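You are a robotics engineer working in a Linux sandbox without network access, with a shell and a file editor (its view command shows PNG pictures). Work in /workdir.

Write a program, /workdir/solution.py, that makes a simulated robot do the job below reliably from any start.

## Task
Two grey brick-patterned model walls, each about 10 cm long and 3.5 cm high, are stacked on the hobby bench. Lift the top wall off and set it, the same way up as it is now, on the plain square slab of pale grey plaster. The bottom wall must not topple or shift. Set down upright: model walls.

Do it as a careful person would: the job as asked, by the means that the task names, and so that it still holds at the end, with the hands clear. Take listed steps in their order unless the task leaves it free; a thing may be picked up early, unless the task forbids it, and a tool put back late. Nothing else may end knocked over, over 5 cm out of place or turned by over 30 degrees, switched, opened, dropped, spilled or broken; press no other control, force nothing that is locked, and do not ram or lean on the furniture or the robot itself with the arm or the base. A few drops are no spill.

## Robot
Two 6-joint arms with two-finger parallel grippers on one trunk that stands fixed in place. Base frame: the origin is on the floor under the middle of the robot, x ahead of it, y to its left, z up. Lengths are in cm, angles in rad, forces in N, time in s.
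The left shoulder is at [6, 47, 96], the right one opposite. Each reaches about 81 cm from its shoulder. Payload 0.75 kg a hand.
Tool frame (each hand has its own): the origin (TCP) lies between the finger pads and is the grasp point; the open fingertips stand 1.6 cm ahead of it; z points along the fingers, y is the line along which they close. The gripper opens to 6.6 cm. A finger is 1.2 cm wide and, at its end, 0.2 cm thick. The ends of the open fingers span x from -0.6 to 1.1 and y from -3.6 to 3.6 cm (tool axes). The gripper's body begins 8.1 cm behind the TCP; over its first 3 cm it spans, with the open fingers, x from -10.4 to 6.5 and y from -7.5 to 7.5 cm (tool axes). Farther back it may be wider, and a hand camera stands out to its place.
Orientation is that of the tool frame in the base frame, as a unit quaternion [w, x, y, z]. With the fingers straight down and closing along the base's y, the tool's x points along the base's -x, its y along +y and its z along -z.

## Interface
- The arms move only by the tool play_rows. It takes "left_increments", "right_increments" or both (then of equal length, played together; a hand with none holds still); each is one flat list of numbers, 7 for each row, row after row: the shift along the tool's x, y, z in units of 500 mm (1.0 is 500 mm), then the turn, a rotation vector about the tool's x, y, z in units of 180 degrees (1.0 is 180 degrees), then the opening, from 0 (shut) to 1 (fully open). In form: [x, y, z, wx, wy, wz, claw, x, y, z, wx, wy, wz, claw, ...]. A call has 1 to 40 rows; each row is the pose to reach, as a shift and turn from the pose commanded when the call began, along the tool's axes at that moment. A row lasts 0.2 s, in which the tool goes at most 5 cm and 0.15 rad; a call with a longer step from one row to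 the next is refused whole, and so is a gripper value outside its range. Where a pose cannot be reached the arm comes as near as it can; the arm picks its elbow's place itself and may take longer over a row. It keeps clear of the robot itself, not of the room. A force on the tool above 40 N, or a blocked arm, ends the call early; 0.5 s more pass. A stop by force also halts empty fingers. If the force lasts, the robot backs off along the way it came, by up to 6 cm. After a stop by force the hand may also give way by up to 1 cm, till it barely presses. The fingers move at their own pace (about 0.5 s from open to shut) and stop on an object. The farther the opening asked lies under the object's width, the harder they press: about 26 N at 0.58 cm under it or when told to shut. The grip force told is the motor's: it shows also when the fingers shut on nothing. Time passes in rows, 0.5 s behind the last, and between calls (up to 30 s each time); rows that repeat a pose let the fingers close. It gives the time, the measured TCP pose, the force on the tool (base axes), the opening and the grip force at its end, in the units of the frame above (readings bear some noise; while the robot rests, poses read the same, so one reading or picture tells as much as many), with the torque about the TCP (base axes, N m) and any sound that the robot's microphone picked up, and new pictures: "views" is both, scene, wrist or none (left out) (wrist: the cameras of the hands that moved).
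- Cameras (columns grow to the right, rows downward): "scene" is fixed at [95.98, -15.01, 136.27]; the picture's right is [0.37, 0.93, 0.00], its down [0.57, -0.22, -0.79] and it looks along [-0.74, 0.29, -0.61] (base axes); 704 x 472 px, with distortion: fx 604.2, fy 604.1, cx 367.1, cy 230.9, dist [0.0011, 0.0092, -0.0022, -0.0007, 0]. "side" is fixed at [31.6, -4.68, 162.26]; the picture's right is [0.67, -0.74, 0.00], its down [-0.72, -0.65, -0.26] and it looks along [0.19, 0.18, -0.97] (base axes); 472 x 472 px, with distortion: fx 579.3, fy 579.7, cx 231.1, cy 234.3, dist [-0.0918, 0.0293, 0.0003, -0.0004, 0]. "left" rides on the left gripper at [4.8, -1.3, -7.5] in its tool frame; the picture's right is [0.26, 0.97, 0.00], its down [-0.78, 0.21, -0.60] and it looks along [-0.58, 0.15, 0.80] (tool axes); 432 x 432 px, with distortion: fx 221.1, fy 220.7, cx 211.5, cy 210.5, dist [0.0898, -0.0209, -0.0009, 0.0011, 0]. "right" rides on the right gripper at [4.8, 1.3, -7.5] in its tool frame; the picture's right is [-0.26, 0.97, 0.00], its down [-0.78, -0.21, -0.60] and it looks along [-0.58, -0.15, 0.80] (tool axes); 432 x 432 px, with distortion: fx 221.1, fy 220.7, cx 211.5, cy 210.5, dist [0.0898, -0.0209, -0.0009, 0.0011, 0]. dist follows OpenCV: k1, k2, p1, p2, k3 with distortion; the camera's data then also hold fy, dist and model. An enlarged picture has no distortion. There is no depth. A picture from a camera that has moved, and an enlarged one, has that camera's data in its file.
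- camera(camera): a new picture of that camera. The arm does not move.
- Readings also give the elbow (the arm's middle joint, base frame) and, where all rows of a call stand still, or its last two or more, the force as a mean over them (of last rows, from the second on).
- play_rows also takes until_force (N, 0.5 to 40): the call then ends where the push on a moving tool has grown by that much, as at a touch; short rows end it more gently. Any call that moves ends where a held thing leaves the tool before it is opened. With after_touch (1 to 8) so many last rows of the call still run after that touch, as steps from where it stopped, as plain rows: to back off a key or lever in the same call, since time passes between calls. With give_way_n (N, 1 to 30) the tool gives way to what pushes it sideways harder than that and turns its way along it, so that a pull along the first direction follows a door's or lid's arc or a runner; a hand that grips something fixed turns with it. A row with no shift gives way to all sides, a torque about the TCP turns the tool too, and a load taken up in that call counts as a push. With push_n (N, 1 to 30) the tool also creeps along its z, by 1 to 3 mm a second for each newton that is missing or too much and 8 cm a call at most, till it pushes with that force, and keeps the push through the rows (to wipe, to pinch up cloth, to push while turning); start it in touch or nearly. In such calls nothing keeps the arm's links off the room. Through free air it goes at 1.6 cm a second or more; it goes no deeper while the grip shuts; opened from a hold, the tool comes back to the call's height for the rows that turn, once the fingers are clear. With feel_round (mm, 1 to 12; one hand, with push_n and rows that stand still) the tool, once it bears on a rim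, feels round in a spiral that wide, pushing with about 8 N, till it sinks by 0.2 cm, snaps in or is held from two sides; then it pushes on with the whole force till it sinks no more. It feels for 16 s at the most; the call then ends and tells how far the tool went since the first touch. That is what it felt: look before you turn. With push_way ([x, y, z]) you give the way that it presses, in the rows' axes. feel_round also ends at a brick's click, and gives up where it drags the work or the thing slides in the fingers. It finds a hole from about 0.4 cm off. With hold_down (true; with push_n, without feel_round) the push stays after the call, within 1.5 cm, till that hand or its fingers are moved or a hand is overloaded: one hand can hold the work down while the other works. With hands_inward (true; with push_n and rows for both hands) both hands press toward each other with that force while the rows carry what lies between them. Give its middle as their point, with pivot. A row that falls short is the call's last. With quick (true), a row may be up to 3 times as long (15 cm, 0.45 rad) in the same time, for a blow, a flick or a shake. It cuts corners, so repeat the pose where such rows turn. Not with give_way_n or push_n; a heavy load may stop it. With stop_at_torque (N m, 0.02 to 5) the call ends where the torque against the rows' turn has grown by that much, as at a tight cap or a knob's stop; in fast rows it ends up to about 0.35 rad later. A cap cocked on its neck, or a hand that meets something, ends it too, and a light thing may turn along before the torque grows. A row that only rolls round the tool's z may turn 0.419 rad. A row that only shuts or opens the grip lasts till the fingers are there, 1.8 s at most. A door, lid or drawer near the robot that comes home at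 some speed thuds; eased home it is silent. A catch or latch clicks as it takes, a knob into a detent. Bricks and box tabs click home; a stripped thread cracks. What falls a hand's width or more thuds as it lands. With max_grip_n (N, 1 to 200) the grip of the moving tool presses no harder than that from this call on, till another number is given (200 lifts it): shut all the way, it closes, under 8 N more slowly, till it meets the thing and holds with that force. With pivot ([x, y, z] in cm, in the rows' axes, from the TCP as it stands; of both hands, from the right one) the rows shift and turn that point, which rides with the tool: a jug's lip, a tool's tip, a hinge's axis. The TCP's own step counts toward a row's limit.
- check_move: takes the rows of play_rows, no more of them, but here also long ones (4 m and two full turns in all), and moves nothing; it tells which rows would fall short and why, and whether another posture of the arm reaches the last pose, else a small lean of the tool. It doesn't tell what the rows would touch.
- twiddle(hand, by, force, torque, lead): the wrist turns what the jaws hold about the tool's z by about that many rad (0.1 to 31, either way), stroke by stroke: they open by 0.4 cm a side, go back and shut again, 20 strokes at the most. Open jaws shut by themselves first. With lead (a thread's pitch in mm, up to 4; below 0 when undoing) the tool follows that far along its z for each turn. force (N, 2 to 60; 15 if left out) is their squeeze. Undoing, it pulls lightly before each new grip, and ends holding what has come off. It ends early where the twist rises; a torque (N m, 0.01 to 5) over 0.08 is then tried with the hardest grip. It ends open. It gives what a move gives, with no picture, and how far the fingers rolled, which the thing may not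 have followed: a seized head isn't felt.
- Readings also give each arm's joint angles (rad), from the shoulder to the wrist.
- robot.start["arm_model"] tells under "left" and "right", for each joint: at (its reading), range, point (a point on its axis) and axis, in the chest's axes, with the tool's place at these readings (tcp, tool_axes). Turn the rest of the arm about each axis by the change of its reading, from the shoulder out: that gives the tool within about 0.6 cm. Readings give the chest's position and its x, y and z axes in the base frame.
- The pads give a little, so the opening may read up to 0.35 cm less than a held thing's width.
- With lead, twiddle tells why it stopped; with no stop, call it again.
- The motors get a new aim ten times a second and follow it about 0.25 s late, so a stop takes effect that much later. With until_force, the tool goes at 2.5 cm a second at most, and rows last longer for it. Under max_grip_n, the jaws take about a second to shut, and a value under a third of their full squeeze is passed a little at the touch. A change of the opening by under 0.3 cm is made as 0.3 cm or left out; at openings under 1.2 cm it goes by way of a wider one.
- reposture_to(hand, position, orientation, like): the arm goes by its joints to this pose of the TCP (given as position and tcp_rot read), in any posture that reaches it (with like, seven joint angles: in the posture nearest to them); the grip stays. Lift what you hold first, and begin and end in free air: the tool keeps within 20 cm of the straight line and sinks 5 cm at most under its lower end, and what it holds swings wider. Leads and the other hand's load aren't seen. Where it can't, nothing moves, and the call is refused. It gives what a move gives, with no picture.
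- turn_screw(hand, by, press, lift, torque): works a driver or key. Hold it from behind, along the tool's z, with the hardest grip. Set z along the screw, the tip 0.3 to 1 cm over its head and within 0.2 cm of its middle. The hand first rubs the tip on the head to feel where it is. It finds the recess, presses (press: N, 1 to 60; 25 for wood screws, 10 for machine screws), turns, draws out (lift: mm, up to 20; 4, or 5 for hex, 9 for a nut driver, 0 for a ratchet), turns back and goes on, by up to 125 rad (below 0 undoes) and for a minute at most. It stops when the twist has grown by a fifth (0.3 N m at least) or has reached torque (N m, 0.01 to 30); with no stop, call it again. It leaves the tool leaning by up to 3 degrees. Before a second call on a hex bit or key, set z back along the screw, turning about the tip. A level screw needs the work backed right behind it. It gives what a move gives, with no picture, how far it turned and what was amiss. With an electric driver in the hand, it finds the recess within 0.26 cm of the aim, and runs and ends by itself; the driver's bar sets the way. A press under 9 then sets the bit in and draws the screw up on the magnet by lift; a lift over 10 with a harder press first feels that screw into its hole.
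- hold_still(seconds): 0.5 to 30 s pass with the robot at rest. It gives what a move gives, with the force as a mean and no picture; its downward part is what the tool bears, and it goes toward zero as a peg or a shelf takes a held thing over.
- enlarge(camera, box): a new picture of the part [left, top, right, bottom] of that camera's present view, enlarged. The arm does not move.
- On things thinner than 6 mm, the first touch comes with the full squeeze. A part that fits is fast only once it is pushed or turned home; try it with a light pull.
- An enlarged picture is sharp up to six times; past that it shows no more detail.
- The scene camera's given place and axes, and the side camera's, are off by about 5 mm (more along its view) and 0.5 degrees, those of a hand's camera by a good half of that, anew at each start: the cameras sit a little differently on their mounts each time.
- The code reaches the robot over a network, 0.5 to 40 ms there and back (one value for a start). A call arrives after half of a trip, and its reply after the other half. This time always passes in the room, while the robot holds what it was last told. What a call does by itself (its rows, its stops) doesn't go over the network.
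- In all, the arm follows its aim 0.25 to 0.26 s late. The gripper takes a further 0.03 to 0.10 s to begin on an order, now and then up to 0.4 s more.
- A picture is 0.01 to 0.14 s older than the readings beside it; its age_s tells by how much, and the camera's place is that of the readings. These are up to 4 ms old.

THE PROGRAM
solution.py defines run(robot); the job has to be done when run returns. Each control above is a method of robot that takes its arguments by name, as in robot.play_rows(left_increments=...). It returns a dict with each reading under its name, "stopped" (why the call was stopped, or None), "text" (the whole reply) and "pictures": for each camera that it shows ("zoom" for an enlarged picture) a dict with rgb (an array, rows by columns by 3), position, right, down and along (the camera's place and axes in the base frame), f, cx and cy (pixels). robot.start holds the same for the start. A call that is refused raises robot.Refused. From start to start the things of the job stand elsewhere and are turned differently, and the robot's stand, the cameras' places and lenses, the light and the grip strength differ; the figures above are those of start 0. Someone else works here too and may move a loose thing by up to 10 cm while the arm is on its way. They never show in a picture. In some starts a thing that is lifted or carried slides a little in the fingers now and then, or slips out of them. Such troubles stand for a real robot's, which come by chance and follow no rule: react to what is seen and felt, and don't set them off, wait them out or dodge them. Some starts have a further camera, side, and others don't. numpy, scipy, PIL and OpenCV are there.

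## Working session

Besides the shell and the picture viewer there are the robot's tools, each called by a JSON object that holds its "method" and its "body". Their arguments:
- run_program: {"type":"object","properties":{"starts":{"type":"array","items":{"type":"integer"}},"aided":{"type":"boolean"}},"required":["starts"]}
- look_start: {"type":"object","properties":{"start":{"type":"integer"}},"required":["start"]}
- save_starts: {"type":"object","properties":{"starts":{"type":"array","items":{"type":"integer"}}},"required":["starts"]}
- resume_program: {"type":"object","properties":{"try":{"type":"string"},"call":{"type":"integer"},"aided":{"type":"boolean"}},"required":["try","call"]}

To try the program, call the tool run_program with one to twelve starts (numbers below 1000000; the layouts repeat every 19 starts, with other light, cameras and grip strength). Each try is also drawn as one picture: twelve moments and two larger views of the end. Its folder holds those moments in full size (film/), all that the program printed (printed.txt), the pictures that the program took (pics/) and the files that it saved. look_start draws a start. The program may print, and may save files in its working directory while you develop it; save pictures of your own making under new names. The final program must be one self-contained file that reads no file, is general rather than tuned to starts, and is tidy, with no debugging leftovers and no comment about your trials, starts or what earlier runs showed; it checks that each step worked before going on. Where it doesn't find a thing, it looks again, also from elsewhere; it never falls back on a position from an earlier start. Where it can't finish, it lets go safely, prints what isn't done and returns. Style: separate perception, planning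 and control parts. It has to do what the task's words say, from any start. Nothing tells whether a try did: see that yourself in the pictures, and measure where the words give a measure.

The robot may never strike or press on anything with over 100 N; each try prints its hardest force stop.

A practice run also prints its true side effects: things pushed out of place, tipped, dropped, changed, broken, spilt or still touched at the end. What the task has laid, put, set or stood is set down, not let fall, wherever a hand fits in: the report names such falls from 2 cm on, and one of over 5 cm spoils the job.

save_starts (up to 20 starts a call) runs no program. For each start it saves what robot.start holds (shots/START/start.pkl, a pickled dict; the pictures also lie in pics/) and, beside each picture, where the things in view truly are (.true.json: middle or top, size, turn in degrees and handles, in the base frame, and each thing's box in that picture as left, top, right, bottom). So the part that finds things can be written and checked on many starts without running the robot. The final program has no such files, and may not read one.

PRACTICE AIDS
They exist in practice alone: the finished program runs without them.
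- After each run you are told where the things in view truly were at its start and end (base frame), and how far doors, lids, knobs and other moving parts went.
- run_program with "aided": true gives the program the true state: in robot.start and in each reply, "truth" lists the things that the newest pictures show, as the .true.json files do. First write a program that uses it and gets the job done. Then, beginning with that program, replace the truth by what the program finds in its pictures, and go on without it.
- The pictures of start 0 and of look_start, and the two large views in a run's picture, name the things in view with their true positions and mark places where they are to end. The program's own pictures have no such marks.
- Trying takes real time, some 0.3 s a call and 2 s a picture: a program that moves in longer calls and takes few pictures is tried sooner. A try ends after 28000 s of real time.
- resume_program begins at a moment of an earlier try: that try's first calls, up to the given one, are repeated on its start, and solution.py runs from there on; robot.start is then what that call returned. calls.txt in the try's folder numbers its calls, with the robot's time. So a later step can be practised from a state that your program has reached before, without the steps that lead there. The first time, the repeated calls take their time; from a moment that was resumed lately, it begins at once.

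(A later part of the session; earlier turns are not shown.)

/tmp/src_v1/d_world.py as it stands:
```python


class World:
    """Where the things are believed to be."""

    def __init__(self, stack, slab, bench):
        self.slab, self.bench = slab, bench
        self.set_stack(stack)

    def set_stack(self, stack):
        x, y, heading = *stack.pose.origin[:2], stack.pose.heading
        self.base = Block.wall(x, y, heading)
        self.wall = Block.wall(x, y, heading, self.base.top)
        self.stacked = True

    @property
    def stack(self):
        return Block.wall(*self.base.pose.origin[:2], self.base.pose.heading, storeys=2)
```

```bash
cd /workdir && cat src/c_find.py
```

```text
# The edge of a finger as the hand camera sees it: tool x, distance outward from the pad, tool z.
FINGER_EDGE = np.array([[1.29, 1.48, -0.97], [0.76, 0.10, 1.82], [-0.25, 0.06, 1.72], [-1.55, 0.42, -1.97]])


def finger_edges(opening):
    return [(FINGER_EDGE + [0, opening / 2, 0]) * [1, side, 1] for side in (-1, 1)]


def calibrate_mount(picture, mount, opening):
    """Correct a hand camera's pose in the tool frame by where it sees the fingers.
    Returns the pose and the share of the fingers' edges that was found."""
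    view = View(picture, mount)
    points, tangents, outward = [], [], []
    for edge in finger_edges(opening):
        for a, b, count in zip(edge, edge[1:], (12, 4, 12)):
            for share in np.arange(1, count + 1) / (count + 1):
                points.append(a + share * (b - a)), tangents.append(unit(b - a))
                outward.append(points[-1] - edge.mean(0))
    points, tangents = np.array(points), np.array(tangents)

    def marks(motion, reach):
        at, along = motion.place(points), tangents @ motion.axes.T
        normals = unit(np.cross(along, at - view.eye))
        normals *= np.sign((normals * outward).sum(1, keepdims=True))
        return (at, normals, *view.find_edges(at, along, normals, reach, "finger"), np.full(len(at), 4.0))

    spread = np.diag([0.3] * 3 + [0.005] * 3) ** 2
    vector, agreed = align(view, marks, view.eye, spread, reaches=(18, 14, 10, 6, 3, 2, 2))
    return small_motion(vector, view.eye).inverse() @ mount, agreed


def hide_fingers(view, tool, opening):
    for edge in finger_edges(opening):
        roots = edge[[0, 3]] + 0.8 * (edge[[0, 3]] - edge[[1, 2]])
        view.hide(tool.place(np.vstack([edge, roots])))


def outline_contrast(view, grey, block, others, motions, margin, bright=None):
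    """For each motion of the block, how much greyer it is just inside its outline than outside.
    Given the picture's brightness, a step in that counts too."""
    eyes = np.einsum("nji,nj->ni", motions.axes, view.eye - motions.origin)[:, None]
    points, _, normals, rim = block.outline(eyes, 1.4 if bright is None else 0.9)
    step = normals * margin * np.linalg.norm(points - eyes, axis=-1, keepdims=True) / view.focal[0]
    inner, outer = (view.project(motions.place(points + side * step)) for side in (-1, 1))
    valid = view.sees(inner) & view.sees(outer)
    within = view.read(grey, inner)
    contrast = within - view.read(grey, outer)
    for other in others:
        contrast = np.where(other.in_line(eyes, points + step), 0.5 * within, contrast)
    if bright is not None:
        a, b = view.read(bright, inner), view.read(bright, outer)
        contrast = contrast + 0.4 * within * np.minimum(np.abs(a - b) / (a + b + 30) / 0.12, 1)
    return (np.where(valid, contrast, 0.3) * rim).sum(1) / np.maximum(rim.sum(1), 1e-6)


def joint_contrast(view, grey, grooves, block, motions):
    """For each motion of the block, how clearly the picture shows grooves between plain grey bricks."""
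    points, _, angles, pitches = block.joints(view.eye, 0.6)
    if not len(points):
        return 0.0
    on, before, after = (view.project(motions.place(points + share * pitches)) for share in (0.0, -0.5, 0.5))
    bricks = np.minimum(view.read(grey, before), view.read(grey, after))
    contrast = view.read(grooves, on) - np.maximum(view.read(grooves, before), view.read(grooves, after))
    return np.average(bricks * (0.2 + contrast), axis=1, weights=angles)


def block_marks(view, block, others):
    """The function that `align` needs for a block: its silhouette and its joints."""
    spacing = float(np.clip(6 * view.pixel_size(block.pose.origin)[0], 0.25, 1.0))

    def marks(motion, reach):
        moved = block.moved(motion)
        points, tangents, normals, angles = moved.outline(view.eye, spacing)
        used = (angles > 0) & view.sees(view.project(points))
        points, tangents, normals, angles = points[used], tangents[used], normals[used], angles[used]
        offsets, clarity = view.find_edges(points, tangents, normals, reach, "rim")
        for other in others:
            outside = points + 3 * normals * view.pixel_size(points)
            angles = np.where(other.moved(motion).in_line(view.eye, outside, 0.2), 0.4 * angles, angles)
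        found = [(points, normals, offsets, clarity, angles * view.focal[0])]
        points, tangents, angles, pitches = moved.joints(view.eye, spacing)
        normals = unit(np.cross(tangents, points - view.eye))
        gaps = np.abs((normals * pitches).sum(1)) / view.pixel_size(points)[:, 0]
        used = (gaps > max(2.5 * reach, 6)) & view.sees(view.project(points))
        points, tangents, normals = points[used], tangents[used], normals[used]
        offsets, clarity = view.find_edges(points, tangents, normals, reach, "joint")
        found.append((points, normals, offsets, clarity, angles[used] * view.focal[0]))
        return tuple(np.concatenate(part) for part in zip(*found))

    return marks


def doubt(shift, angle, heading, lever):
    """Covariance of a block's motion: a shift, a turn about a point `lever` short of
    its middle, and a turn of its own about the vertical."""
    effect = np.eye(6)
    effect[:3, 3:] = np.cross(np.eye(3), lever).T
    spread = effect @ np.diag([shift] * 3 + [angle] * 3) ** 2 @ effect.T
    spread[5, 5] += heading ** 2
    return spread


def measure(view, block, others, spread):
    """The pose of a block that lies within `spread` of where it is expected.
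    Returns the motion that brings it there and the share of its edges that was found."""
    pivot, stiffness = block.pose.origin, np.linalg.inv(spread)
    images = view.greyness(), view.bright, view.grooves()

    def merit(vectors, margin):
        motions = small_motion(vectors, pivot)
        grey, bright, grooves = (cv2.GaussianBlur(image, (0, 0), 0.6 * margin) for image in images)
        return (outline_contrast(view, grey, block, others, motions, margin, bright)
                + joint_contrast(view, grey, np.minimum(grooves * margin / 2, 1), block, motions)
                - 0.006 * ((vectors @ stiffness) * vectors).sum(1))

    random = np.random.default_rng(0)
    mean, scatter = np.zeros(6), 1.5 * spread
    for margin in (9, 7, 5, 4, 3, 2.5, 2):
        vectors = random.multivariate_normal(mean, scatter, 800)
        best = vectors[np.argsort(-merit(vectors, margin))[:30]]
        mean, scatter = best.mean(0), 1.5 * np.cov(best.T) + 0.002 * spread
    marks = block_marks(view, block, others)
    vectors, agreed = map(np.array, zip(*(align(view, marks, pivot, spread, start) for start in (mean, best[0], None))))
    choice = np.argmax(agreed + merit(vectors, 2.5))
    return small_motion(vectors[choice], pivot), agreed[choice]


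def slide_doubt(wall, tool):
    """Covariance of a held wall's motion: it may slide between the pads and pivot on them."""
    axes, lever = wall.pose.axes, wall.pose.origin - tool.place(PAD_AHEAD * UP)
    pinched = np.abs(tool.axes[:, 1] @ axes) > 0.7
    doubts = [*np.where(pinched, 0.06, [0.5, 0.7, 0.7]), *np.where(pinched, 0.12, 0.015)]
    effect = np.block([[axes, np.cross(axes.T, lever).T], [np.zeros((3, 3)), axes]])
    return effect @ np.diag(doubts) ** 2 @ effect.T


def proposals(view, block, middle, extent):
    """Up to four places, within `extent` (x, y) of a point, where the picture looks most like the block."""
    grey = view.greyness()
    model = block.at(Pose(block.pose.origin * UP, block.pose.axes))
    spots = np.mgrid[-extent[0]:extent[0]:0.7, -extent[1]:extent[1]:0.7, 0:1].reshape(3, -1).T + middle * FLAT
    spots = spots[(spots[:, 0] < FARTHEST_X) & (view.read(grey, view.project(spots + model.pose.origin)) > 0.5)]
    if not len(spots):
        return []
    period = np.pi / 2 if block.size[0] == block.size[1] else np.pi
    turns = np.arange(-period / 2, period / 2 - 0.01, np.pi / 16)
    soft, margin = cv2.GaussianBlur(grey, (0, 0), 1.5), 0.55 / view.pixel_size(spots.mean(0) + model.pose.origin)[0]
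    scores = np.array([outline_contrast(view, soft, model, [], Pose.level(spots, np.full(len(spots), angle)), margin)
                       for angle in turns])
    found = []
    while len(found) < 4 and scores.max() > 0.3:
        angle, spot = np.unravel_index(np.argmax(scores), scores.shape)
        found.append(model.moved(Pose.level(spots[spot], turns[angle])))
        scores[:, np.linalg.norm(spots - spots[spot], axis=1) < 4.0] = 0
    return found


def search(view, block, middle=WORK_MIDDLE, extent=WORK_EXTENT):
    """The best likeness of a level block in a picture taken from afar, as (score, block)."""
    grey, best = view.greyness(), (0.0, None)
    for guess in proposals(view, block, middle, extent):
        found, agreed = settle_on_bench(view, guess)
        best = max(best, (likeness(view, grey, found, agreed), found), key=first)
    return best


def evidence(view, block, others, agreed):
    """0 to about 1: how well a near picture bears out a fitted block."""
    grey, pixels = view.greyness(), view.project(block.lattice(5, 0.8))
    seen = view.sees(pixels)
    if seen.mean() < 0.2:
        return 0.0
    rim = outline_contrast(view, grey, block, others, STILL[None], 2.5, view.bright)[0]
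    return (2 * agreed + rim + view.read(grey, pixels[seen]).mean()) / 4


@dataclass(frozen=True)
class Fit:
    """Where a hand camera sees a block, from which guess, and how sure that is."""
    guess: Block
    seen: Pose
    own_turn: float
    score: float


def fit(view, guess, others, tool, shift, angle, heading):
    """Measure a block, allowing for a shift and a turn of the hand and for a turn of the block."""
    motion, agreed = measure(view, guess, others, doubt(shift, angle, heading, guess.pose.origin - tool.origin))
    seen = guess.moved(motion)
    own_turn = turn_of(motion.axes)[2] * heading ** 2 / (heading ** 2 + angle ** 2)
    return Fit(guess, seen.pose, own_turn, evidence(view, seen, others, agreed))


def locate(view, block, others, tool):
    """The best fit of a block: where it is expected, unless it is clearly somewhere else nearby."""
    best = fit(view, block, others, tool, 1.2, 0.05, 0.03)
    least = best.score + 0.05
    for guess in proposals(view, block, block.pose.origin, (MOVE_RANGE, MOVE_RANGE)) if best.score < 0.95 else []:
        if all(other.distance(guess.pose.origin) > 0.5 for other in others):
            rival = fit(view, guess, others, tool, 1.0, 0.04, 0.15)
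            if rival.score > least:
                best, least = rival, rival.score
    return best


def find_fallen(view, near, others):
    """The best fit, as (score, block), of a wall that rests near a point on any face or propped up at one end."""
    spread = np.diag([1.0, 1.0, 1.2, 0.12, 0.12, 0.12]) ** 2
    attitudes = [about(LEFT, pitch) @ axes for axes in (UPRIGHT, ON_SIDE) for pitch in (0.0, -0.4, 0.4)]
    best = (0.0, None)
    for axes in [*attitudes, ON_END]:
        model = Block.wall().resting(axes, BENCH_Z + 0.5)
        for guess in proposals(view, model, near, (MOVE_RANGE, MOVE_RANGE)):
            motion, agreed = measure(view, guess, others, spread)
            wall = guess.moved(motion)
            if abs(headroom(wall.lattice(7), others, -0.5)) < 1.0:
                best = max(best, (evidence(view, wall, others, agreed), wall), key=first)
    return best


def laid_flat(wall, others):
    """A wall that nearly lies flat on a face, set exactly so on what is under it."""
    flat = wall.levelled()
    if flat.pose.apart(wall.pose)[1] > 0.12:
        return wall
    return flat.at(flat.pose.shifted(-headroom(flat.lattice(7), others, -0.5) * UP))


def with_top_side(wall, before):
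    """The wall looks the same either way up.  Its top is taken to be where the shortest
    turn from its former pose has brought it, which is the way that it has toppled."""
    flips = [wall.pose.axes * signs for signs in ([1, 1, 1], [1, -1, -1], [-1, 1, -1], [-1, -1, 1])]
    way = np.tanh(np.linalg.norm((wall.pose.origin - before.origin) * FLAT)) * unit((wall.pose.origin - before.origin) * FLAT)
    axes = max(flips, key=lambda axes: np.trace(before.axes.T @ axes) + 0.5 * way @ axes @ before.axes[2])
    return wall.at(Pose(wall.pose.origin, axes))


def settle_on_bench(view, block, others=()):
    """Refine the place and heading of a block in a fixed camera's picture."""
    spread = np.diag([1.0, 1.0, 1e-3, 1e-4, 1e-4, 0.2]) ** 2
    vector, agreed = align(view, block_marks(view, block, others), block.pose.origin, spread)
    return block.moved(small_motion(vector, block.pose.origin)), agreed


def likeness(view, grey, block, agreed):
    """0 to 1: how well the picture shows a grey thing with this block's outline.
    The slab must also be pale and plain."""
    pixels = view.project(block.lattice(5, 0.8))
    seen = view.sees(pixels)
    if seen.mean() < 0.4:
        return 0.0
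    rim = outline_contrast(view, grey, block, [], STILL[None], 2.0)[0]
    score = view.read(grey, pixels[seen]).mean() * (rim + agreed) / 2
    if block.bricks:
        return score
    top = block.pose.place(np.mgrid[-3.5:3.6:0.5, -3.5:3.6:0.5, 0:1].reshape(3, -1).T + UP * block.size[2] / 2)
    pixels = view.project(top)
    level = view.read(view.bright, pixels[view.sees(pixels)])
    if len(level) < 30:
        return 0.0
    pale = np.clip((np.median(level) / view.wood()[0] - 0.65) / 0.25, 0, 1)
    plain = np.clip((0.16 - np.mean(np.abs(level / np.median(level) - 1))) / 0.08, 0, 1)
    return pale * plain * (score + 0.5) / 1.5


class ClearBench:
    """A map of how far each place on the bench is from its front edge and from other things."""
    CELL = 0.5
    CORNER = np.array([36.0, -60.0])
    SHAPE = (100, 240)

    def __init__(self, views, blocks):
        """The blocks are the known things on the bench.  What any one view shows bare is no clutter."""
        cells = np.indices(self.SHAPE).transpose(1, 2, 0) * self.CELL + self.CORNER
        points = np.dstack([cells, np.full(self.SHAPE, BENCH_Z)])
        shown, bare = np.zeros(self.SHAPE, bool), np.zeros(self.SHAPE, bool)
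        edges = [(0.2, 0.0, min(block.corners()[:, 0].min() for block in blocks) - 1.0)]
        for view in views:
            seen = view.sees(view.project(points))
            for block in blocks:
                seen &= ~block.in_line(view.eye, points, 1.2)
            timber, benchlike = self.classify(view, points[seen])
            shown |= seen
            bare[seen] |= timber
            step, slope, edge = self.front_edge(cells[seen], benchlike)
            edges.append((step, slope, edge + BENCH_THICKNESS * max(edge - view.eye[0], 0) / (view.eye[2] - BENCH_Z)))
        _, slope, edge = max(edges)
        clutter = cv2.morphologyEx((shown & ~bare).astype(np.uint8), cv2.MORPH_OPEN, np.ones((2, 2), np.uint8))
        inside = cells[..., 0] > edge + slope * cells[..., 1]
        self.room = cv2.distanceTransform(inside & (1 - clutter), cv2.DIST_L2, 5) * self.CELL

    @staticmethod
    def classify(view, points):
        """For each point, whether it looks like wood, and how much more like the bench than the redder floor."""
        pixels = view.project(points)
        red, green, blue = view.read(view.rgb, pixels).T
        bright, chroma = view.wood()
        hue = (red - green) / np.maximum(red - blue, 1)
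        coloured = (view.read(view.greyness(), pixels) < 0.5) & (red > 0.3 * bright)
        middle = coloured & (np.abs(points[:, 0] - 64) < 8) & (red - blue > 0.7 * chroma)
        redder = hue - (np.median(hue[middle]) if middle.any() else 0.4)
        glare = (red + green + blue) / 3 > min(1.1 * bright, 225)
        return glare | coloured & (np.abs(redder) < 0.35), np.where(coloured, np.clip(1 - redder / 0.2, 0, 1), glare)

    @staticmethod
    def front_edge(cells, benchlike):
        """The straight line across which the picture changes most from floor to bench: the change, slope and x."""
        x, y = cells.T
        lines = []
        for slope in np.linspace(-0.12, 0.12, 25):
            bands = np.digitize(x - slope * y, np.arange(40.0, 64.0, 0.25))
            counts, sums = (np.convolve(np.bincount(bands, values, 97)[1:96], np.ones(6), "valid")
                            for values in (None, benchlike))
            means = sums / np.maximum(counts, 1)
            steps = (means[6:] - means[:-6]) * (np.minimum(counts[6:], counts[:-6]) > 120)
            lines.append((steps.max() - abs(slope), slope, 41.5 + 0.25 * np.argmax(steps)))
        return max(lines)

    def at(self, points):
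        return View.read(self.room, ((points[..., :2] - self.CORNER) / self.CELL)[..., ::-1])
```

```bash
cd /workdir && cat src/d_world.py src/e_plan.py
```

```text
@dataclass
class World:
    """Where the things are believed to be: the top wall, the bottom wall, the slab and the clear bench.
    `missing` names those that were not where they should be."""
    wall: Block
    base: Block
    slab: Block
    bench: ClearBench
    stacked: bool = True
    missing: set = field(default_factory=set)

    @staticmethod
    def split(stack):
        """The top and the bottom wall of a stack."""
        x, y, heading = *stack.pose.origin[:2], stack.pose.heading
        return Block.wall(x, y, heading, BENCH_Z + WALL_SIZE[2]), Block.wall(x, y, heading)

    @property
    def target(self):
        """What a camera is to look for to find the wall: while it is on the stack, the whole stack."""
        if not self.stacked:
            return self.wall
        return Block.wall(*self.base.pose.origin[:2], self.base.pose.heading, storeys=2)

    @target.setter
    def target(self, block):
        self.wall, self.base = self.split(block) if self.stacked else (block, self.base)

    @property
    def wall_on_slab(self):
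        """Whether the wall stands upright on the slab, well within its edges."""
        x, y, z = self.slab.pose.local(self.wall.pose.origin)
        upright = self.wall.pose.axes[2, 2] > 0.995
        return upright and max(abs(x), abs(y)) < 2.5 and abs(z - (SLAB_SIZE[2] + WALL_SIZE[2]) / 2) < 0.5

    def lose(self, name):
        self.missing.add(name)
        raise Setback(f"the {name} is not where it should be")


class Observer:
    """Takes the pictures and keeps the world, and each arm's knowledge of its own hand, up to date."""
    FOUND_AFAR, SURE_AFAR = 0.55, 0.78
    FOUND_NEAR, SURE_NEAR = 0.65, 0.8
    CAMERA_ERROR = 4.0

    def __init__(self, robot, arms):
        self.robot, self.arms = robot, arms
        self.fixed = [name for name in ("scene", "side") if name in robot.start["pictures"]]
        self.world = None
        self.anchored = set()
        self.last_seen = {}

    # ----------------------------------------------------------- from afar

    def fixed_views(self):
        """New pictures of the fixed cameras, without the arms, as (camera, view)."""
        for camera in self.fixed:
            view = View(self.robot.camera(camera=camera)["pictures"][camera])
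            for arm in self.arms:
                arm.hide_in(view)
            yield camera, view

    def survey(self, views):
        """Find the stack and the slab, going through the views until both are beyond doubt."""
        models = {"stack": Block.wall(storeys=2), "slab": Block.slab()}
        finds = {name: [] for name in models}
        for camera, view in views:
            for name, model in models.items():
                score, block = search(view, model)
                finds[name].append((score, block, view))
                if score > self.SURE_AFAR:
                    self.last_seen[camera, name] = block
            best = {name: max(found, key=first) for name, found in finds.items()}
            if len(finds["slab"]) >= len(self.fixed) and min(map(first, best.values())) > self.SURE_AFAR:
                break
        for name in models:
            if first(best[name]) < self.FOUND_AFAR:
                raise Unfinished(f"the {name} is nowhere to be seen")
        stack, slab = (block for _, block, _ in best.values())
        matched = []
        for score, block, view in finds["stack"]:
            if score >= self.FOUND_AFAR and block.pose.apart(stack.pose)[0] < self.CAMERA_ERROR:
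                view.camera = view.camera.shifted(stack.pose.origin - block.pose.origin)
                matched.append(view)
        self.world = World(*World.split(stack), slab, ClearBench(matched, [stack, slab]))
        self.anchored.clear()

    def notice_moves(self):
        """Look with the fixed cameras whether someone has moved the stack or the slab.  Returns their names."""
        world, views, moved = self.world, list(self.fixed_views()), []
        for name, block in [("stack", world.target), ("slab", world.slab)][not world.stacked:]:
            reports = [self.compare(camera, view, name, block) for camera, view in views]
            elsewhere = max(reports, key=first)[1]
            if elsewhere:
                setattr(world, "target" if name == "stack" else name, elsewhere)
                moved.append(name)
        return moved

    def compare(self, camera, view, name, block):
        """How clearly a camera sees a thing, and its new place if the camera last saw it elsewhere."""
        score, seen = search(view, block, block.pose.origin, (MOVE_RANGE, MOVE_RANGE))
        if score < self.SURE_AFAR:
            return score, None
        before = self.last_seen.get((camera, name))
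        self.last_seen[camera, name] = seen
        shift = seen.pose.origin - (before or block).pose.origin
        if np.linalg.norm(shift) < (1.5 if before else self.CAMERA_ERROR):
            return score, None
        return score, block.at(Pose(block.pose.origin + shift, seen.pose.axes))

    def find_slab(self, views):
        """Look for the slab all over the bench."""
        for camera, view in views:
            score, slab = search(view, Block.slab())
            if score > self.SURE_AFAR:
                self.world.slab = self.last_seen[camera, "slab"] = slab
                self.world.missing.discard("slab")
                return
        raise Unfinished("the slab is nowhere to be seen")

    def wall_suspects(self, views):
        """Spots where the wall may be: its last known place, then wherever a view shows something like it."""
        yield self.world.wall.pose.origin * FLAT + BENCH_Z * UP
        for _, view in views:
            view.hide(self.world.base.corners())
            finds = [search(view, Block.wall().resting(axes)) for axes in (UPRIGHT, ON_SIDE, ON_END)]
            score, wall = max(finds, key=first)
            if score > self.FOUND_AFAR:
                yield wall.pose.origin

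    def base_stands(self, views):
        """Whether any of the views shows the bottom wall standing in its place."""
        base = self.world.base
        extent = (self.CAMERA_ERROR, self.CAMERA_ERROR)
        return any(search(view, base, base.pose.origin, extent)[0] > self.FOUND_AFAR for _, view in views)

    # ------------------------------------------------- with a hand camera

    def sight(self, arm, block, others, close, least=FOUND_NEAR):
        """Find a block with an arm's camera, or None.  Since it stands at a known height and
        lean, the picture also tells how the hand truly lies."""
        view = arm.view()
        found = fit(view, block, others, arm.tool, 0.25, 0.015, 0.005) if close else None
        if not close or found.score < least:
            found = locate(view, block, others, arm.tool)
        pose = Pose(found.seen.origin, about(UP, found.own_turn) @ found.guess.pose.axes)
        tool = pose @ found.seen.inverse() @ arm.tool
        back = (arm.tool.origin - tool.origin) * FLAT + (block.pose.origin - pose.origin) * UP
        taken = any(other.distance(pose.origin + back) == 0 for other in others)
        if found.score < least or taken or not arm.accept(tool.shifted(back)):
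            return None
        return block.at(pose.shifted(back + self.anchor(arm, block.pose.origin - pose.origin - back)))

    def anchor(self, arm, drift):
        """At an arm's first sighting, a small drift is the cameras' disagreement and not a move of the thing."""
        if arm in self.anchored or np.linalg.norm(drift) > self.CAMERA_ERROR:
            drift = np.zeros(3)
        for other in set(self.arms) - self.anchored:
            other.shift = other.shift + drift
        self.anchored.add(arm)
        return drift

    def sight_wall(self, arm, close=False, least=FOUND_NEAR):
        """Measure the resting wall.  Returns how far it is from where it was expected."""
        world, before = self.world, self.world.wall
        others = [world.slab, world.base][:2 - world.stacked]
        world.target = self.sight(arm, world.target, others, close, least) or world.lose("wall")
        return world.wall.pose.apart(before.pose)[0]

    def sight_slab(self, arm, close=False):
        world = self.world
        others = [world.base] + [world.wall] * (arm.held is None)
        world.slab = self.sight(arm, world.slab, others, close) or world.lose("slab")

    def sight_hold(self, arm):
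        """Make sure that the wall is in the fingers, and measure how it lies in them.  Returns how far it slid."""
        if not arm.feels_wall():
            raise Setback("the wall is not in the fingers")
        view, wall, others = arm.view(whole=True), arm.load, [self.world.base, self.world.slab]
        motion, agreed = measure(view, wall, others, slide_doubt(wall, arm.tool))
        if agreed > 0.5:
            arm.held = (motion @ wall.pose).inverse() @ arm.tool
        return wall.pose.apart(arm.load.pose)[0]

    def find_wall(self, arm, spot):
        """Look near a spot for the wall, however it may have come to rest.  Returns whether it is found."""
        world = self.world
        score, wall = find_fallen(arm.view(), spot, [world.base, world.slab])
        if score > self.FOUND_NEAR:
            world.wall = with_top_side(laid_flat(wall, [world.base, world.slab]), world.wall.pose)
            world.missing.discard("wall")
        return score > self.FOUND_NEAR


# ================================================================== planning

TILTS = np.radians(np.arange(30, 61, 3))
OFFSETS = np.array([0.0, 0.7, 1.4, 2.1])
SKEWS = np.radians([0] + [side * angle for angle in (2, 4, 6, 9, 12, 15, 19, 24, 30) for side in (1, -1)])
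LEAST_SLACK = 0.4
CARRY_GAP = 2.3
RELAY_COST, DETOUR_COST = 8.0, 60.0

# Points on the hand, in the tool frame: the open fingers, and the front of the gripper's body.
FINGER_POINTS = np.array([[x, side * y, z] for side in (-1, 1)
                          for x, y, z in ((0.8, 3.6, 1.8), (1.3, 4.8, -1.0), (1.8, 5.5, -4.5))])
BODY_POINTS = np.array([[x, share * y, z] for share in (-1.0, -0.5, 0.0, 0.5, 1.0)
                        for x, y, z in ((2.5, 7.5, -8.1), (6.5, 3.5, -8.1), (6.5, 3.5, -11.1), (-11.0, 3.5, -8.1))])
WALL_LINE = np.linspace(-0.42, 0.42, 5)[:, None] * WALL_SIZE[0] * AHEAD


def hold(tilt, offset, face_up=0):
    """The tool in the wall's frame: it points along the wall and down, closes across it, and its pads meet
    `offset` short of the middle.  A wall on its side, with face 1 or -1 up, is held a little above its middle."""
    axes = about(LEFT, np.pi - tilt)
    tool = Pose(0.5 * abs(face_up) * UP - offset * AHEAD - PAD_AHEAD * axes[:, 2], axes)
    return Pose(np.zeros(3), about(AHEAD, -face_up * np.pi / 2)) @ tool


def span(held):
    """The width of the wall between the fingers."""
    return WALL_SIZE[np.argmax(np.abs(held.axes[:, 1]))]


def skewed(tool, skew):
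    """The tool, turned about the vertical through its pads."""
    axes = about(UP, skew) @ tool.axes
    return Pose(tool.origin + PAD_AHEAD * (tool.axes - axes)[..., 2], axes)


def lack(value, enough, scale):
    """The cost of a value that falls short of what is enough."""
    return (np.maximum(enough - value, 0.0) / scale) ** 2


def strain(arm, tools, obstacles):
    """What each of these tool poses costs in reach, joint travel and nearness to things."""
    read = arm.as_read(tools)
    slack = arm.chain.slack(read)
    cost = np.full(slack.shape, np.inf)
    near = slack >= LEAST_SLACK
    tools, slack, joints = tools[near], slack[near], arm.chain.joints(read[near])
    travel = np.minimum(joints - arm.chain.limits[:, 0], arm.chain.limits[:, 1] - joints)[:, [0, 1, 3, 4, 5]].min(1)
    body = tools.place(BODY_POINTS)
    room = body[..., 2].min(1) - BENCH_Z
    for block in obstacles:
        room = np.minimum(room, block.distance(np.concatenate([body, tools.place(FINGER_POINTS)], 1)).min(1))
    total = (lack(slack, 3.0, 0.8) + lack(slack, 2.0, 0.4) + lack(joints[:, 4], 0.6, 0.22) + lack(travel, 0.5, 0.15)
             + lack(-np.abs(joints[:, 3]), -1.9, 0.3) + lack(room, 2.5, 0.8) + lack(room, 1.6, 0.25))
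    cost[near] = np.where((travel > 0.05) & (joints[:, 4] > 0.15) & (room > 0.3), total, np.inf)
    return cost


def crowding(walls, obstacles, bench=None):
    """What each of these poses of the wall costs in nearness to things and to the bench's edge."""
    line = walls.place(WALL_LINE)
    room = np.full(line.shape[:-2], 10.0)
    if bench is not None:
        room = np.minimum(bench.at(line).min(-1), bench.at(walls.origin) - 1.0)
    for block in obstacles:
        flat = line * FLAT + block.pose.origin[2] * UP
        room = np.minimum(room, block.distance(flat).min(-1))
    return np.where(room > 1.6, lack(room, 5.0, 1.4) + lack(room, 2.4, 0.25), np.inf)


def slab_places(world):
    """Poses of the wall on the slab, with their costs: best in the middle and across the corners."""
    steps = np.array([0.0, -0.6, 0.6, -1.2, 1.2])
    x, y, heading = (a.ravel() for a in np.meshgrid(steps, steps, np.radians(np.arange(-180, 180, 4))))
    middle = world.slab.pose.origin + (SLAB_SIZE[2] + WALL_SIZE[2]) / 2 * UP
    walls = Pose.level(middle + np.column_stack([x, y, 0 * x]), heading)
    askew = wrap(heading - world.slab.pose.heading - np.pi / 4, np.pi / 2)
    cost = 2.0 * (x * x + y * y) + 0.8 * askew ** 2 + np.minimum(crowding(walls, [world.base]), 6.0)
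    return walls, cost


def bench_places(world, attitude):
    """Poses of the wall on the clear bench between the arms, with their costs."""
    x, y, heading = np.mgrid[46:68:1.0, -24:24:1.2, -np.pi:np.pi - 0.01:np.pi / 24].reshape(3, -1)
    walls = Pose.level(np.column_stack([x, y, 0 * x]), heading) @ Block.wall().resting(attitude).pose
    cost = crowding(walls, [world.base, world.slab], world.bench)
    return walls[np.isfinite(cost)], cost[np.isfinite(cost)]


@dataclass(frozen=True, eq=False)
class Grasp:
    """Which arm takes the wall, from which end, with what hold, and how far askew the fingers come at it."""
    arm: object
    end: Pose
    held: Pose
    skew: float

    @property
    def loose_opening(self):
        """An opening at which the fingers are just clear of the wall."""
        return min(span(self.held) + 1.0 + 4.0 * abs(self.skew), FULL_OPENING)

    def tool(self, wall):
        return skewed(wall @ self.end @ self.held, self.skew)

    def squared(self, wall):
        """The wall's frame once the fingers have closed on it, with x pointing away from the hand."""
        return self.tool(wall) @ self.held.inverse()


def grip_cost(tilt, offset):
    return ((tilt - np.radians(39)) / np.radians(11)) ** 2 + 2.8 * offset ** 2


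def skew_cost(skew, stacked):
    """Fingers that close askew turn the wall, which on the stack drags at the bottom wall."""
    return np.abs(skew) / 0.03 + lack(-np.abs(skew), -0.17, 0.06) if stacked else np.abs(skew) / 0.1


def best_grasps(arm, world):
    """The ways for this arm to take the wall, with their costs, cheapest first."""
    wall, found = world.wall, []
    stacked = wall.pose.origin[2] > world.base.top + WALL_SIZE[2] / 2 - 0.1
    for end, tilt, offset in product((STILL, HALF_TURN), TILTS, OFFSETS):
        held = hold(tilt, offset, wall.on_side * np.sign((wall.pose @ end).axes[2, 1]))
        costs = strain(arm, skewed(wall.pose @ end @ held, SKEWS), [world.base, world.slab]) + skew_cost(SKEWS, stacked)
        if np.isfinite(costs.min()):
            found.append((costs.min() + grip_cost(tilt, offset), Grasp(arm, end, held, SKEWS[np.argmin(costs)])))
    return sorted(found, key=first)


def onward_costs(arm, world, walls):
    """What it costs this arm to take the wall from each of these poses to the slab, if need be by a detour."""
    places, costs = slab_places(world)
    best = np.full(len(walls.origin), np.inf)
    for tilt, offset in product(TILTS[1::2], OFFSETS[::2]):
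        finish = (costs + strain(arm, places @ hold(tilt, offset), [world.base])).min(initial=DETOUR_COST)
        finish += grip_cost(tilt, offset)
        for end, skew in product((STILL, HALF_TURN), (0.0, -0.2, 0.2, -0.4, 0.4)):
            tools = skewed(walls @ (end @ hold(tilt, offset)), skew)
            best = np.minimum(best, finish + skew_cost(skew, False) + strain(arm, tools, [world.base, world.slab]))
    return best


@dataclass(frozen=True, eq=False)
class Place:
    """A pose for the wall; one on the slab is kept in the slab's frame, so that it follows new sightings."""
    cost: float
    on_slab: bool = False
    local: Pose = STILL

    def pose(self, world):
        return world.slab.pose @ self.local if self.on_slab else self.local


class Destinations:
    """Where an arm can leave the wall: on the slab, or on the bench for the other arm.  A wall that is
    taken up from its side can't be set upright with that hold; it is stood on its end, to be taken anew."""

    def __init__(self, arm, partner, world):
        self.arm, self.world = arm, world
        self.upending = world.wall.on_side
        self.takers = [partner, arm] if self.upending else [partner]
        self.on_slab = slab_places(world)

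    @cached_property
    def on_bench(self):
        walls, costs = bench_places(self.world, ON_END if self.upending else UPRIGHT)
        reached = np.linalg.norm(walls.origin - self.arm.chain.shoulder, axis=1) < self.arm.chain.reach
        return walls[reached], costs[reached]

    @cached_property
    def relays(self):
        walls, costs = self.on_bench
        return walls, costs + RELAY_COST + np.min([onward_costs(arm, self.world, walls) for arm in self.takers], 0)

    def best(self, held, now):
        """The cheapest place, given the tool's pose in the wall's frame and the wall's pose now."""
        place = Place(np.inf)
        if not self.upending:
            cost, wall = self.cheapest(*self.on_slab, held, now, [self.world.base])
            place = Place(cost, True, self.world.slab.pose.inverse() @ wall)
        if place.cost > RELAY_COST:
            place = min(place, self.bench_place(*self.relays, held, now, 0.1), key=lambda place: place.cost)
        return place

    def nearest(self, held, now):
        """A clear place on the bench close by."""
        return self.bench_place(*self.on_bench, held, now, 0.5)

    def bench_place(self, walls, costs, held, now, cost_per_cm):
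        costs = costs + cost_per_cm * np.linalg.norm(walls.origin - now.origin, axis=1)
        cost, wall = self.cheapest(walls, costs, held, now, [self.world.base, self.world.slab])
        return Place(cost, False, wall)

    def cheapest(self, walls, costs, held, now, obstacles):
        if not len(costs):
            return np.inf, STILL
        turning = np.arccos(np.clip(((walls.axes * now.axes).sum((1, 2)) - 1) / 2, -1, 1))
        costs = costs + strain(self.arm, walls @ held, obstacles) + 0.6 * turning
        return costs.min(), walls[np.argmin(costs)]


def choose_grasp(arms, world, at_hand=None):
    """The grasp that begins the cheapest way to the slab, or None.  An arm that is at hand is favoured."""
    least, choice = np.inf, None
    for arm, partner in (arms[::-1], arms) if at_hand is arms[1] else (arms, arms[::-1]):
        destinations = Destinations(arm, partner, world)
        for cost, grasp in best_grasps(arm, world):
            cost += 100.0 * (at_hand is partner)
            if cost < least:
                cost += destinations.best(grasp.held, grasp.squared(world.wall.pose)).cost
                if cost < least:
                    least, choice = cost, grasp
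    return choice


def stand_off(tool, back, up):
    """The tool's pose, drawn back level and raised."""
    return tool.shifted(up * UP - back * unit(tool.axes[:, 2] * FLAT))


def lookout(chain, spot, distance):
    """A pose from which an arm's hand camera has a steep view of a spot, clear of the fingers."""
    x, y, _ = spot - chain.shoulder
    axes = about(UP, np.arctan2(y, x)) @ about(LEFT, np.pi - 0.6)
    return Pose(spot - distance * axes @ [0.1, 0.0, 1.0], axes)


def eased(count):
    """Shares of a way, from above 0 to 1, with a gentle start and end."""
    even = np.arange(1, count + 1) / count
    return even - 0.6 * np.sin(2 * np.pi * even) / (2 * np.pi)


def joint_path(start, goal):
    """Joint angles, one set a row, that move all joints in step."""
    count = int(np.max(np.abs(goal - start) / [0.04, 0.04, 0.06, 0.1, 0.1, 0.1])) + 2
    return start + eased(count)[:, None] * (goal - start)


def level_path(chain, start, goal):
    """Tool poses, one a row, that turn the shortest way and keep the wrist on a straight line."""
    distance, angle = start.apart(goal)
    tools = []
    for share in eased(int(max(distance / 0.9, angle / 0.06)) + 2):
        tool = start.toward(goal, share)
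        wrist = (1 - share) * chain.wrist(start) + share * chain.wrist(goal)
        tools.append(tool.shifted((wrist - chain.wrist(tool)) * FLAT))
    return tools


def carry_path(arm, goal, obstacles):
    """Tool poses that take the held wall to a goal, as low as is safe over the bench and the obstacles."""
    start = arm.as_true(arm.goal)
    if start.axes[2] @ goal.axes[2] > 0.6:
        tools = level_path(arm.chain, start, goal)
    else:
        tools = [arm.as_true(joints) for joints in joint_path(arm.goal, arm.joints_for(goal))]
    points = np.vstack([BODY_POINTS, FINGER_POINTS, Block.wall().at(arm.held.inverse()).lattice(5)])
    places = np.array([tool.origin for tool in tools])
    needed = places[:, 2] + [CARRY_GAP - headroom(tool.place(points), obstacles, 2.5) for tool in tools]
    needed = np.maximum(needed, min(start.origin[2], goal.origin[2]))
    needed[[0, -1]] = np.maximum(needed[[0, -1]], places[[0, -1], 2])
    rows = np.arange(len(tools))
    heights = (needed - 0.4 * np.abs(rows[:, None] - rows)).max(1)
    return [tool.shifted((height - tool.origin[2]) * UP) for tool, height in zip(tools, heights)]
```

```bash
cd /workdir && cat src/f_arm.py
```

```text
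# =================================================================== control

class Arm:
    """One arm: moves it along paths and knows where its fingers truly are.

    The joints stick, so each is aimed a little beyond its goal, by a lead that is
    learnt for either direction.  The fingers lie off their reading by `flex`, in the
    tool frame, and by `shift`; both come from the hand camera.
    """
    SAG = np.array([0.0, 0.015, 0.0, 0.0, 0.005, 0.0])
    PLAY = np.array([0.004, 0.041, 0.0115, 0.004, 0.0075, 0.002])
    LOAD = np.array([0.0, 0.006, 0.001, 0.0, 0.001, 0.0])
    ENCODER_STEP = 0.0015
    STRETCHED, STALLS = 2.5, 6
    MOST_FLEX = 3.0, 0.2

    def __init__(self, robot, side):
        self.robot, self.side = robot, side
        self.chain = Chain(robot.start, side)
        self.reading = robot.start
        self.command = None
        self.way = np.ones(6)
        self.middle, self.goal = -self.SAG, self.joints
        self.opening = FULL_OPENING
        self.shift, self.flex = np.zeros(3), STILL
        self.held = None
        picture = robot.start["pictures"].get(side) or robot.camera(camera=side)["pictures"][side]
        self.mount = self.tool.inverse() @ View(picture).camera
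        self.calibrated = self.calibrate(picture)

    # ------------------------------------------------------------ readings

    @property
    def joints(self):
        return np.array(self.reading[self.side + "_joint angles"])[Chain.MOVING]

    @property
    def width(self):
        return self.reading[self.side + "_grip_width"]

    @property
    def tool(self):
        return self.as_true(self.joints)

    @property
    def load(self):
        """The held wall, where it is now."""
        return Block.wall().at(self.tool @ self.held.inverse())

    def feels_wall(self):
        return self.held is not None and self.opening == 0.0 and abs(self.width - span(self.held)) < 0.6

    def as_true(self, joints):
        return (self.chain.tool(joints) @ self.flex).shifted(self.shift)

    def as_read(self, tool):
        return tool.shifted(-self.shift) @ self.flex.inverse()

    def accept(self, tool):
        """Take note that the fingers truly are in this pose, if they can be that far from their reading."""
        flex = self.chain.tool(self.joints).inverse() @ tool.shifted(-self.shift)
        credible = np.less(STILL.apart(flex), self.MOST_FLEX).all()
        if credible:
            self.flex = flex
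        return credible

    def calibrate(self, picture):
        mount, agreed = calibrate_mount(picture, self.mount, self.width)
        if agreed > 0.7:
            self.mount = mount
        return agreed > 0.7

    def view(self, whole=False):
        """A new picture of the hand camera: whole, or without the fingers and what they hold."""
        picture = self.robot.camera(camera=self.side)["pictures"][self.side]
        if not self.calibrated and self.held is None:
            self.calibrated = self.calibrate(picture)
        view = View(picture, self.tool @ self.mount)
        if not whole:
            hide_fingers(view, self.tool, self.width)
            if self.held is not None:
                view.hide(self.load.corners())
        return view

    def hide_in(self, view):
        """Leave this arm out of another camera's picture."""
        cube = 5.0 * np.array(list(product((-1, 1), repeat=3)))
        tool = self.tool
        ends = [self.chain.shoulder, self.chain.elbow(self.joints), self.chain.wrist(tool), tool.place(-13.0 * UP)]
        for inner, outer in zip(ends, ends[1:]):
            view.hide(np.vstack([inner + cube, outer + cube]))
        view.hide(tool.place(np.array(list(product((-10.4, 4.0), (-7.5, 7.5), (-8.0, -14.0))))))
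        for fingers in np.split(FINGER_POINTS, 2):
            view.hide(tool.place(np.vstack([fingers, fingers * [-1, 0.8, 1], fingers - 4 * UP])), 5)
        if self.held is not None:
            view.hide(self.load.corners(), 5)

    # --------------------------------------------------------------- moves

    def take_command(self):
        """Command the present pose outright, since rows count from the pose last commanded."""
        joints = self.joints + self.middle
        pose = self.chain.drawn_in(self.chain.tool(joints), LEAST_SLACK / 2)
        x, y, z, w = Rotation.from_matrix(pose.axes).as_quat()
        self.reading = self.robot.reposture_to(hand=self.side, position=pose.origin.tolist(), orientation=[w, x, y, z],
                                               like=np.insert(joints, 2, 0.0).tolist())
        self.command, self.goal = pose, self.joints

    def play_poses(self, poses):
        """Command these poses one a row, in finer rows where they lie too far apart."""
        rows, last = [], self.command
        for pose in poses:
            distance, angle = last.apart(pose)
            count = int(max(distance / 4.5, angle / 0.14)) + 1
            rows += [last.toward(pose, (k + 1) / count) for k in range(count)]
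            last = pose
        for begin in range(0, len(rows), 40):
            steps = [self.command.inverse() @ pose for pose in rows[begin:begin + 40]]
            numbers = [[*step.origin / 50, *turn_of(step.axes) / np.pi, self.opening / FULL_OPENING] for step in steps]
            self.reading = self.robot.play_rows(**{self.side + "_increments": np.ravel(numbers).tolist()})
            self.command = self.command @ steps[-1]
            if self.reading["stopped"]:
                self.command, self.goal = None, self.joints
                raise Setback(self.reading["stopped"])

    def follow(self, path, learn=True):
        """Go through these joint angles, one set a row.  In a stretched arm the joints' own
        friction can read as a great force; such a stop is passed by going on from there."""
        for stops_left in range(self.STALLS, -1, -1):
            try:
                return self.drive(path, learn)
            except Setback:
                stretched = self.chain.slack(self.chain.tool(self.joints)) < self.STRETCHED
                if not (stops_left and stretched and (self.held is None or self.feels_wall())):
                    raise
                path = path[np.argmin(np.linalg.norm(np.subtract(path, self.joints), axis=1)):]

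    def drive(self, path, learn):
        if self.command is None:
            self.take_command()
        path = np.vstack([self.goal, path])
        ways = np.sign(np.diff(path, axis=0))
        moving = (np.ptp(path, axis=0) > self.ENCODER_STEP) | (ways == self.way).all(0)
        path, ways = np.where(moving, path, path[0]), np.where(moving, ways, self.way)
        aims = path + self.middle - (self.held is not None) * self.LOAD + np.vstack([ways[0], ways]) * self.PLAY / 2
        self.play_poses([self.chain.tool(aim) for aim in [*aims, aims[-1]]])
        self.goal, self.way = path[-1], ways[-1]
        if learn:
            missing = 0.75 * np.clip(self.goal - self.joints, -0.025, 0.025)
            self.middle, self.goal = self.middle + missing, self.goal - missing

    def joints_for(self, tool):
        return self.chain.joints(self.chain.drawn_in(self.as_read(tool), LEAST_SLACK / 2))

    def swing(self, tool):
        """Go to a pose through free air, all joints in step."""
        self.follow(joint_path(self.goal, self.joints_for(tool)))

    def glide(self, tool, pace=0.8, learn=True):
        """Go to a pose in a straight line, by about `pace` cm a row."""
        start = self.as_true(self.goal)
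        distance, angle = start.apart(tool)
        shares = eased(int(max(distance, 15 * angle) / pace) + 1)
        self.follow([self.joints_for(start.toward(tool, share)) for share in shares], learn)

    def settle(self, tool, within=0.15):
        """Close in on a pose, and make sure that the arm has got near it."""
        for _ in range(3):
            distance, angle = self.tool.apart(tool)
            if max(distance, 8 * angle) < within:
                return
            self.glide(tool)
        if self.tool.apart(tool)[0] > 0.7:
            raise Setback(f"the {self.side} hand doesn't get to its place")

    def grip(self, opening):
        if self.command is None:
            self.take_command()
        self.opening = opening
        self.play_poses([self.command] * 3)

    def release(self):
        """Open gently, so that the wall can settle between the fingers."""
        self.grip(span(self.held) + 0.8)
        self.held = None
        self.grip(FULL_OPENING)

    def relax(self):
        """Stop pressing: aim the joints at where they are."""
        self.goal = self.joints
        self.play_poses([self.chain.tool(self.goal + self.middle)] * 2)

    def rise(self, height):
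        """Back off upward until the fingers are at this height."""
        tool = self.tool
        climb = height - tool.origin[2]
        if climb > 0.5:
            self.glide(tool.shifted(climb * (UP - 0.5 * tool.axes[:, 2] * FLAT)), pace=1.2)

    def travel(self, tool):
        """Go to a pose that is well above the bench, by way of free air."""
        if self.tool.apart(tool)[0] > 4.0:
            self.rise(min(BENCH_Z + 15.0, tool.origin[2]))
        self.swing(tool)

    def park(self):
        home = Pose(self.chain.shoulder + [27.0, 5.0 * self.chain.sign, 10.0], about(LEFT, np.pi))
        if self.tool.apart(home)[0] > 6.0:
            self.travel(home)
```

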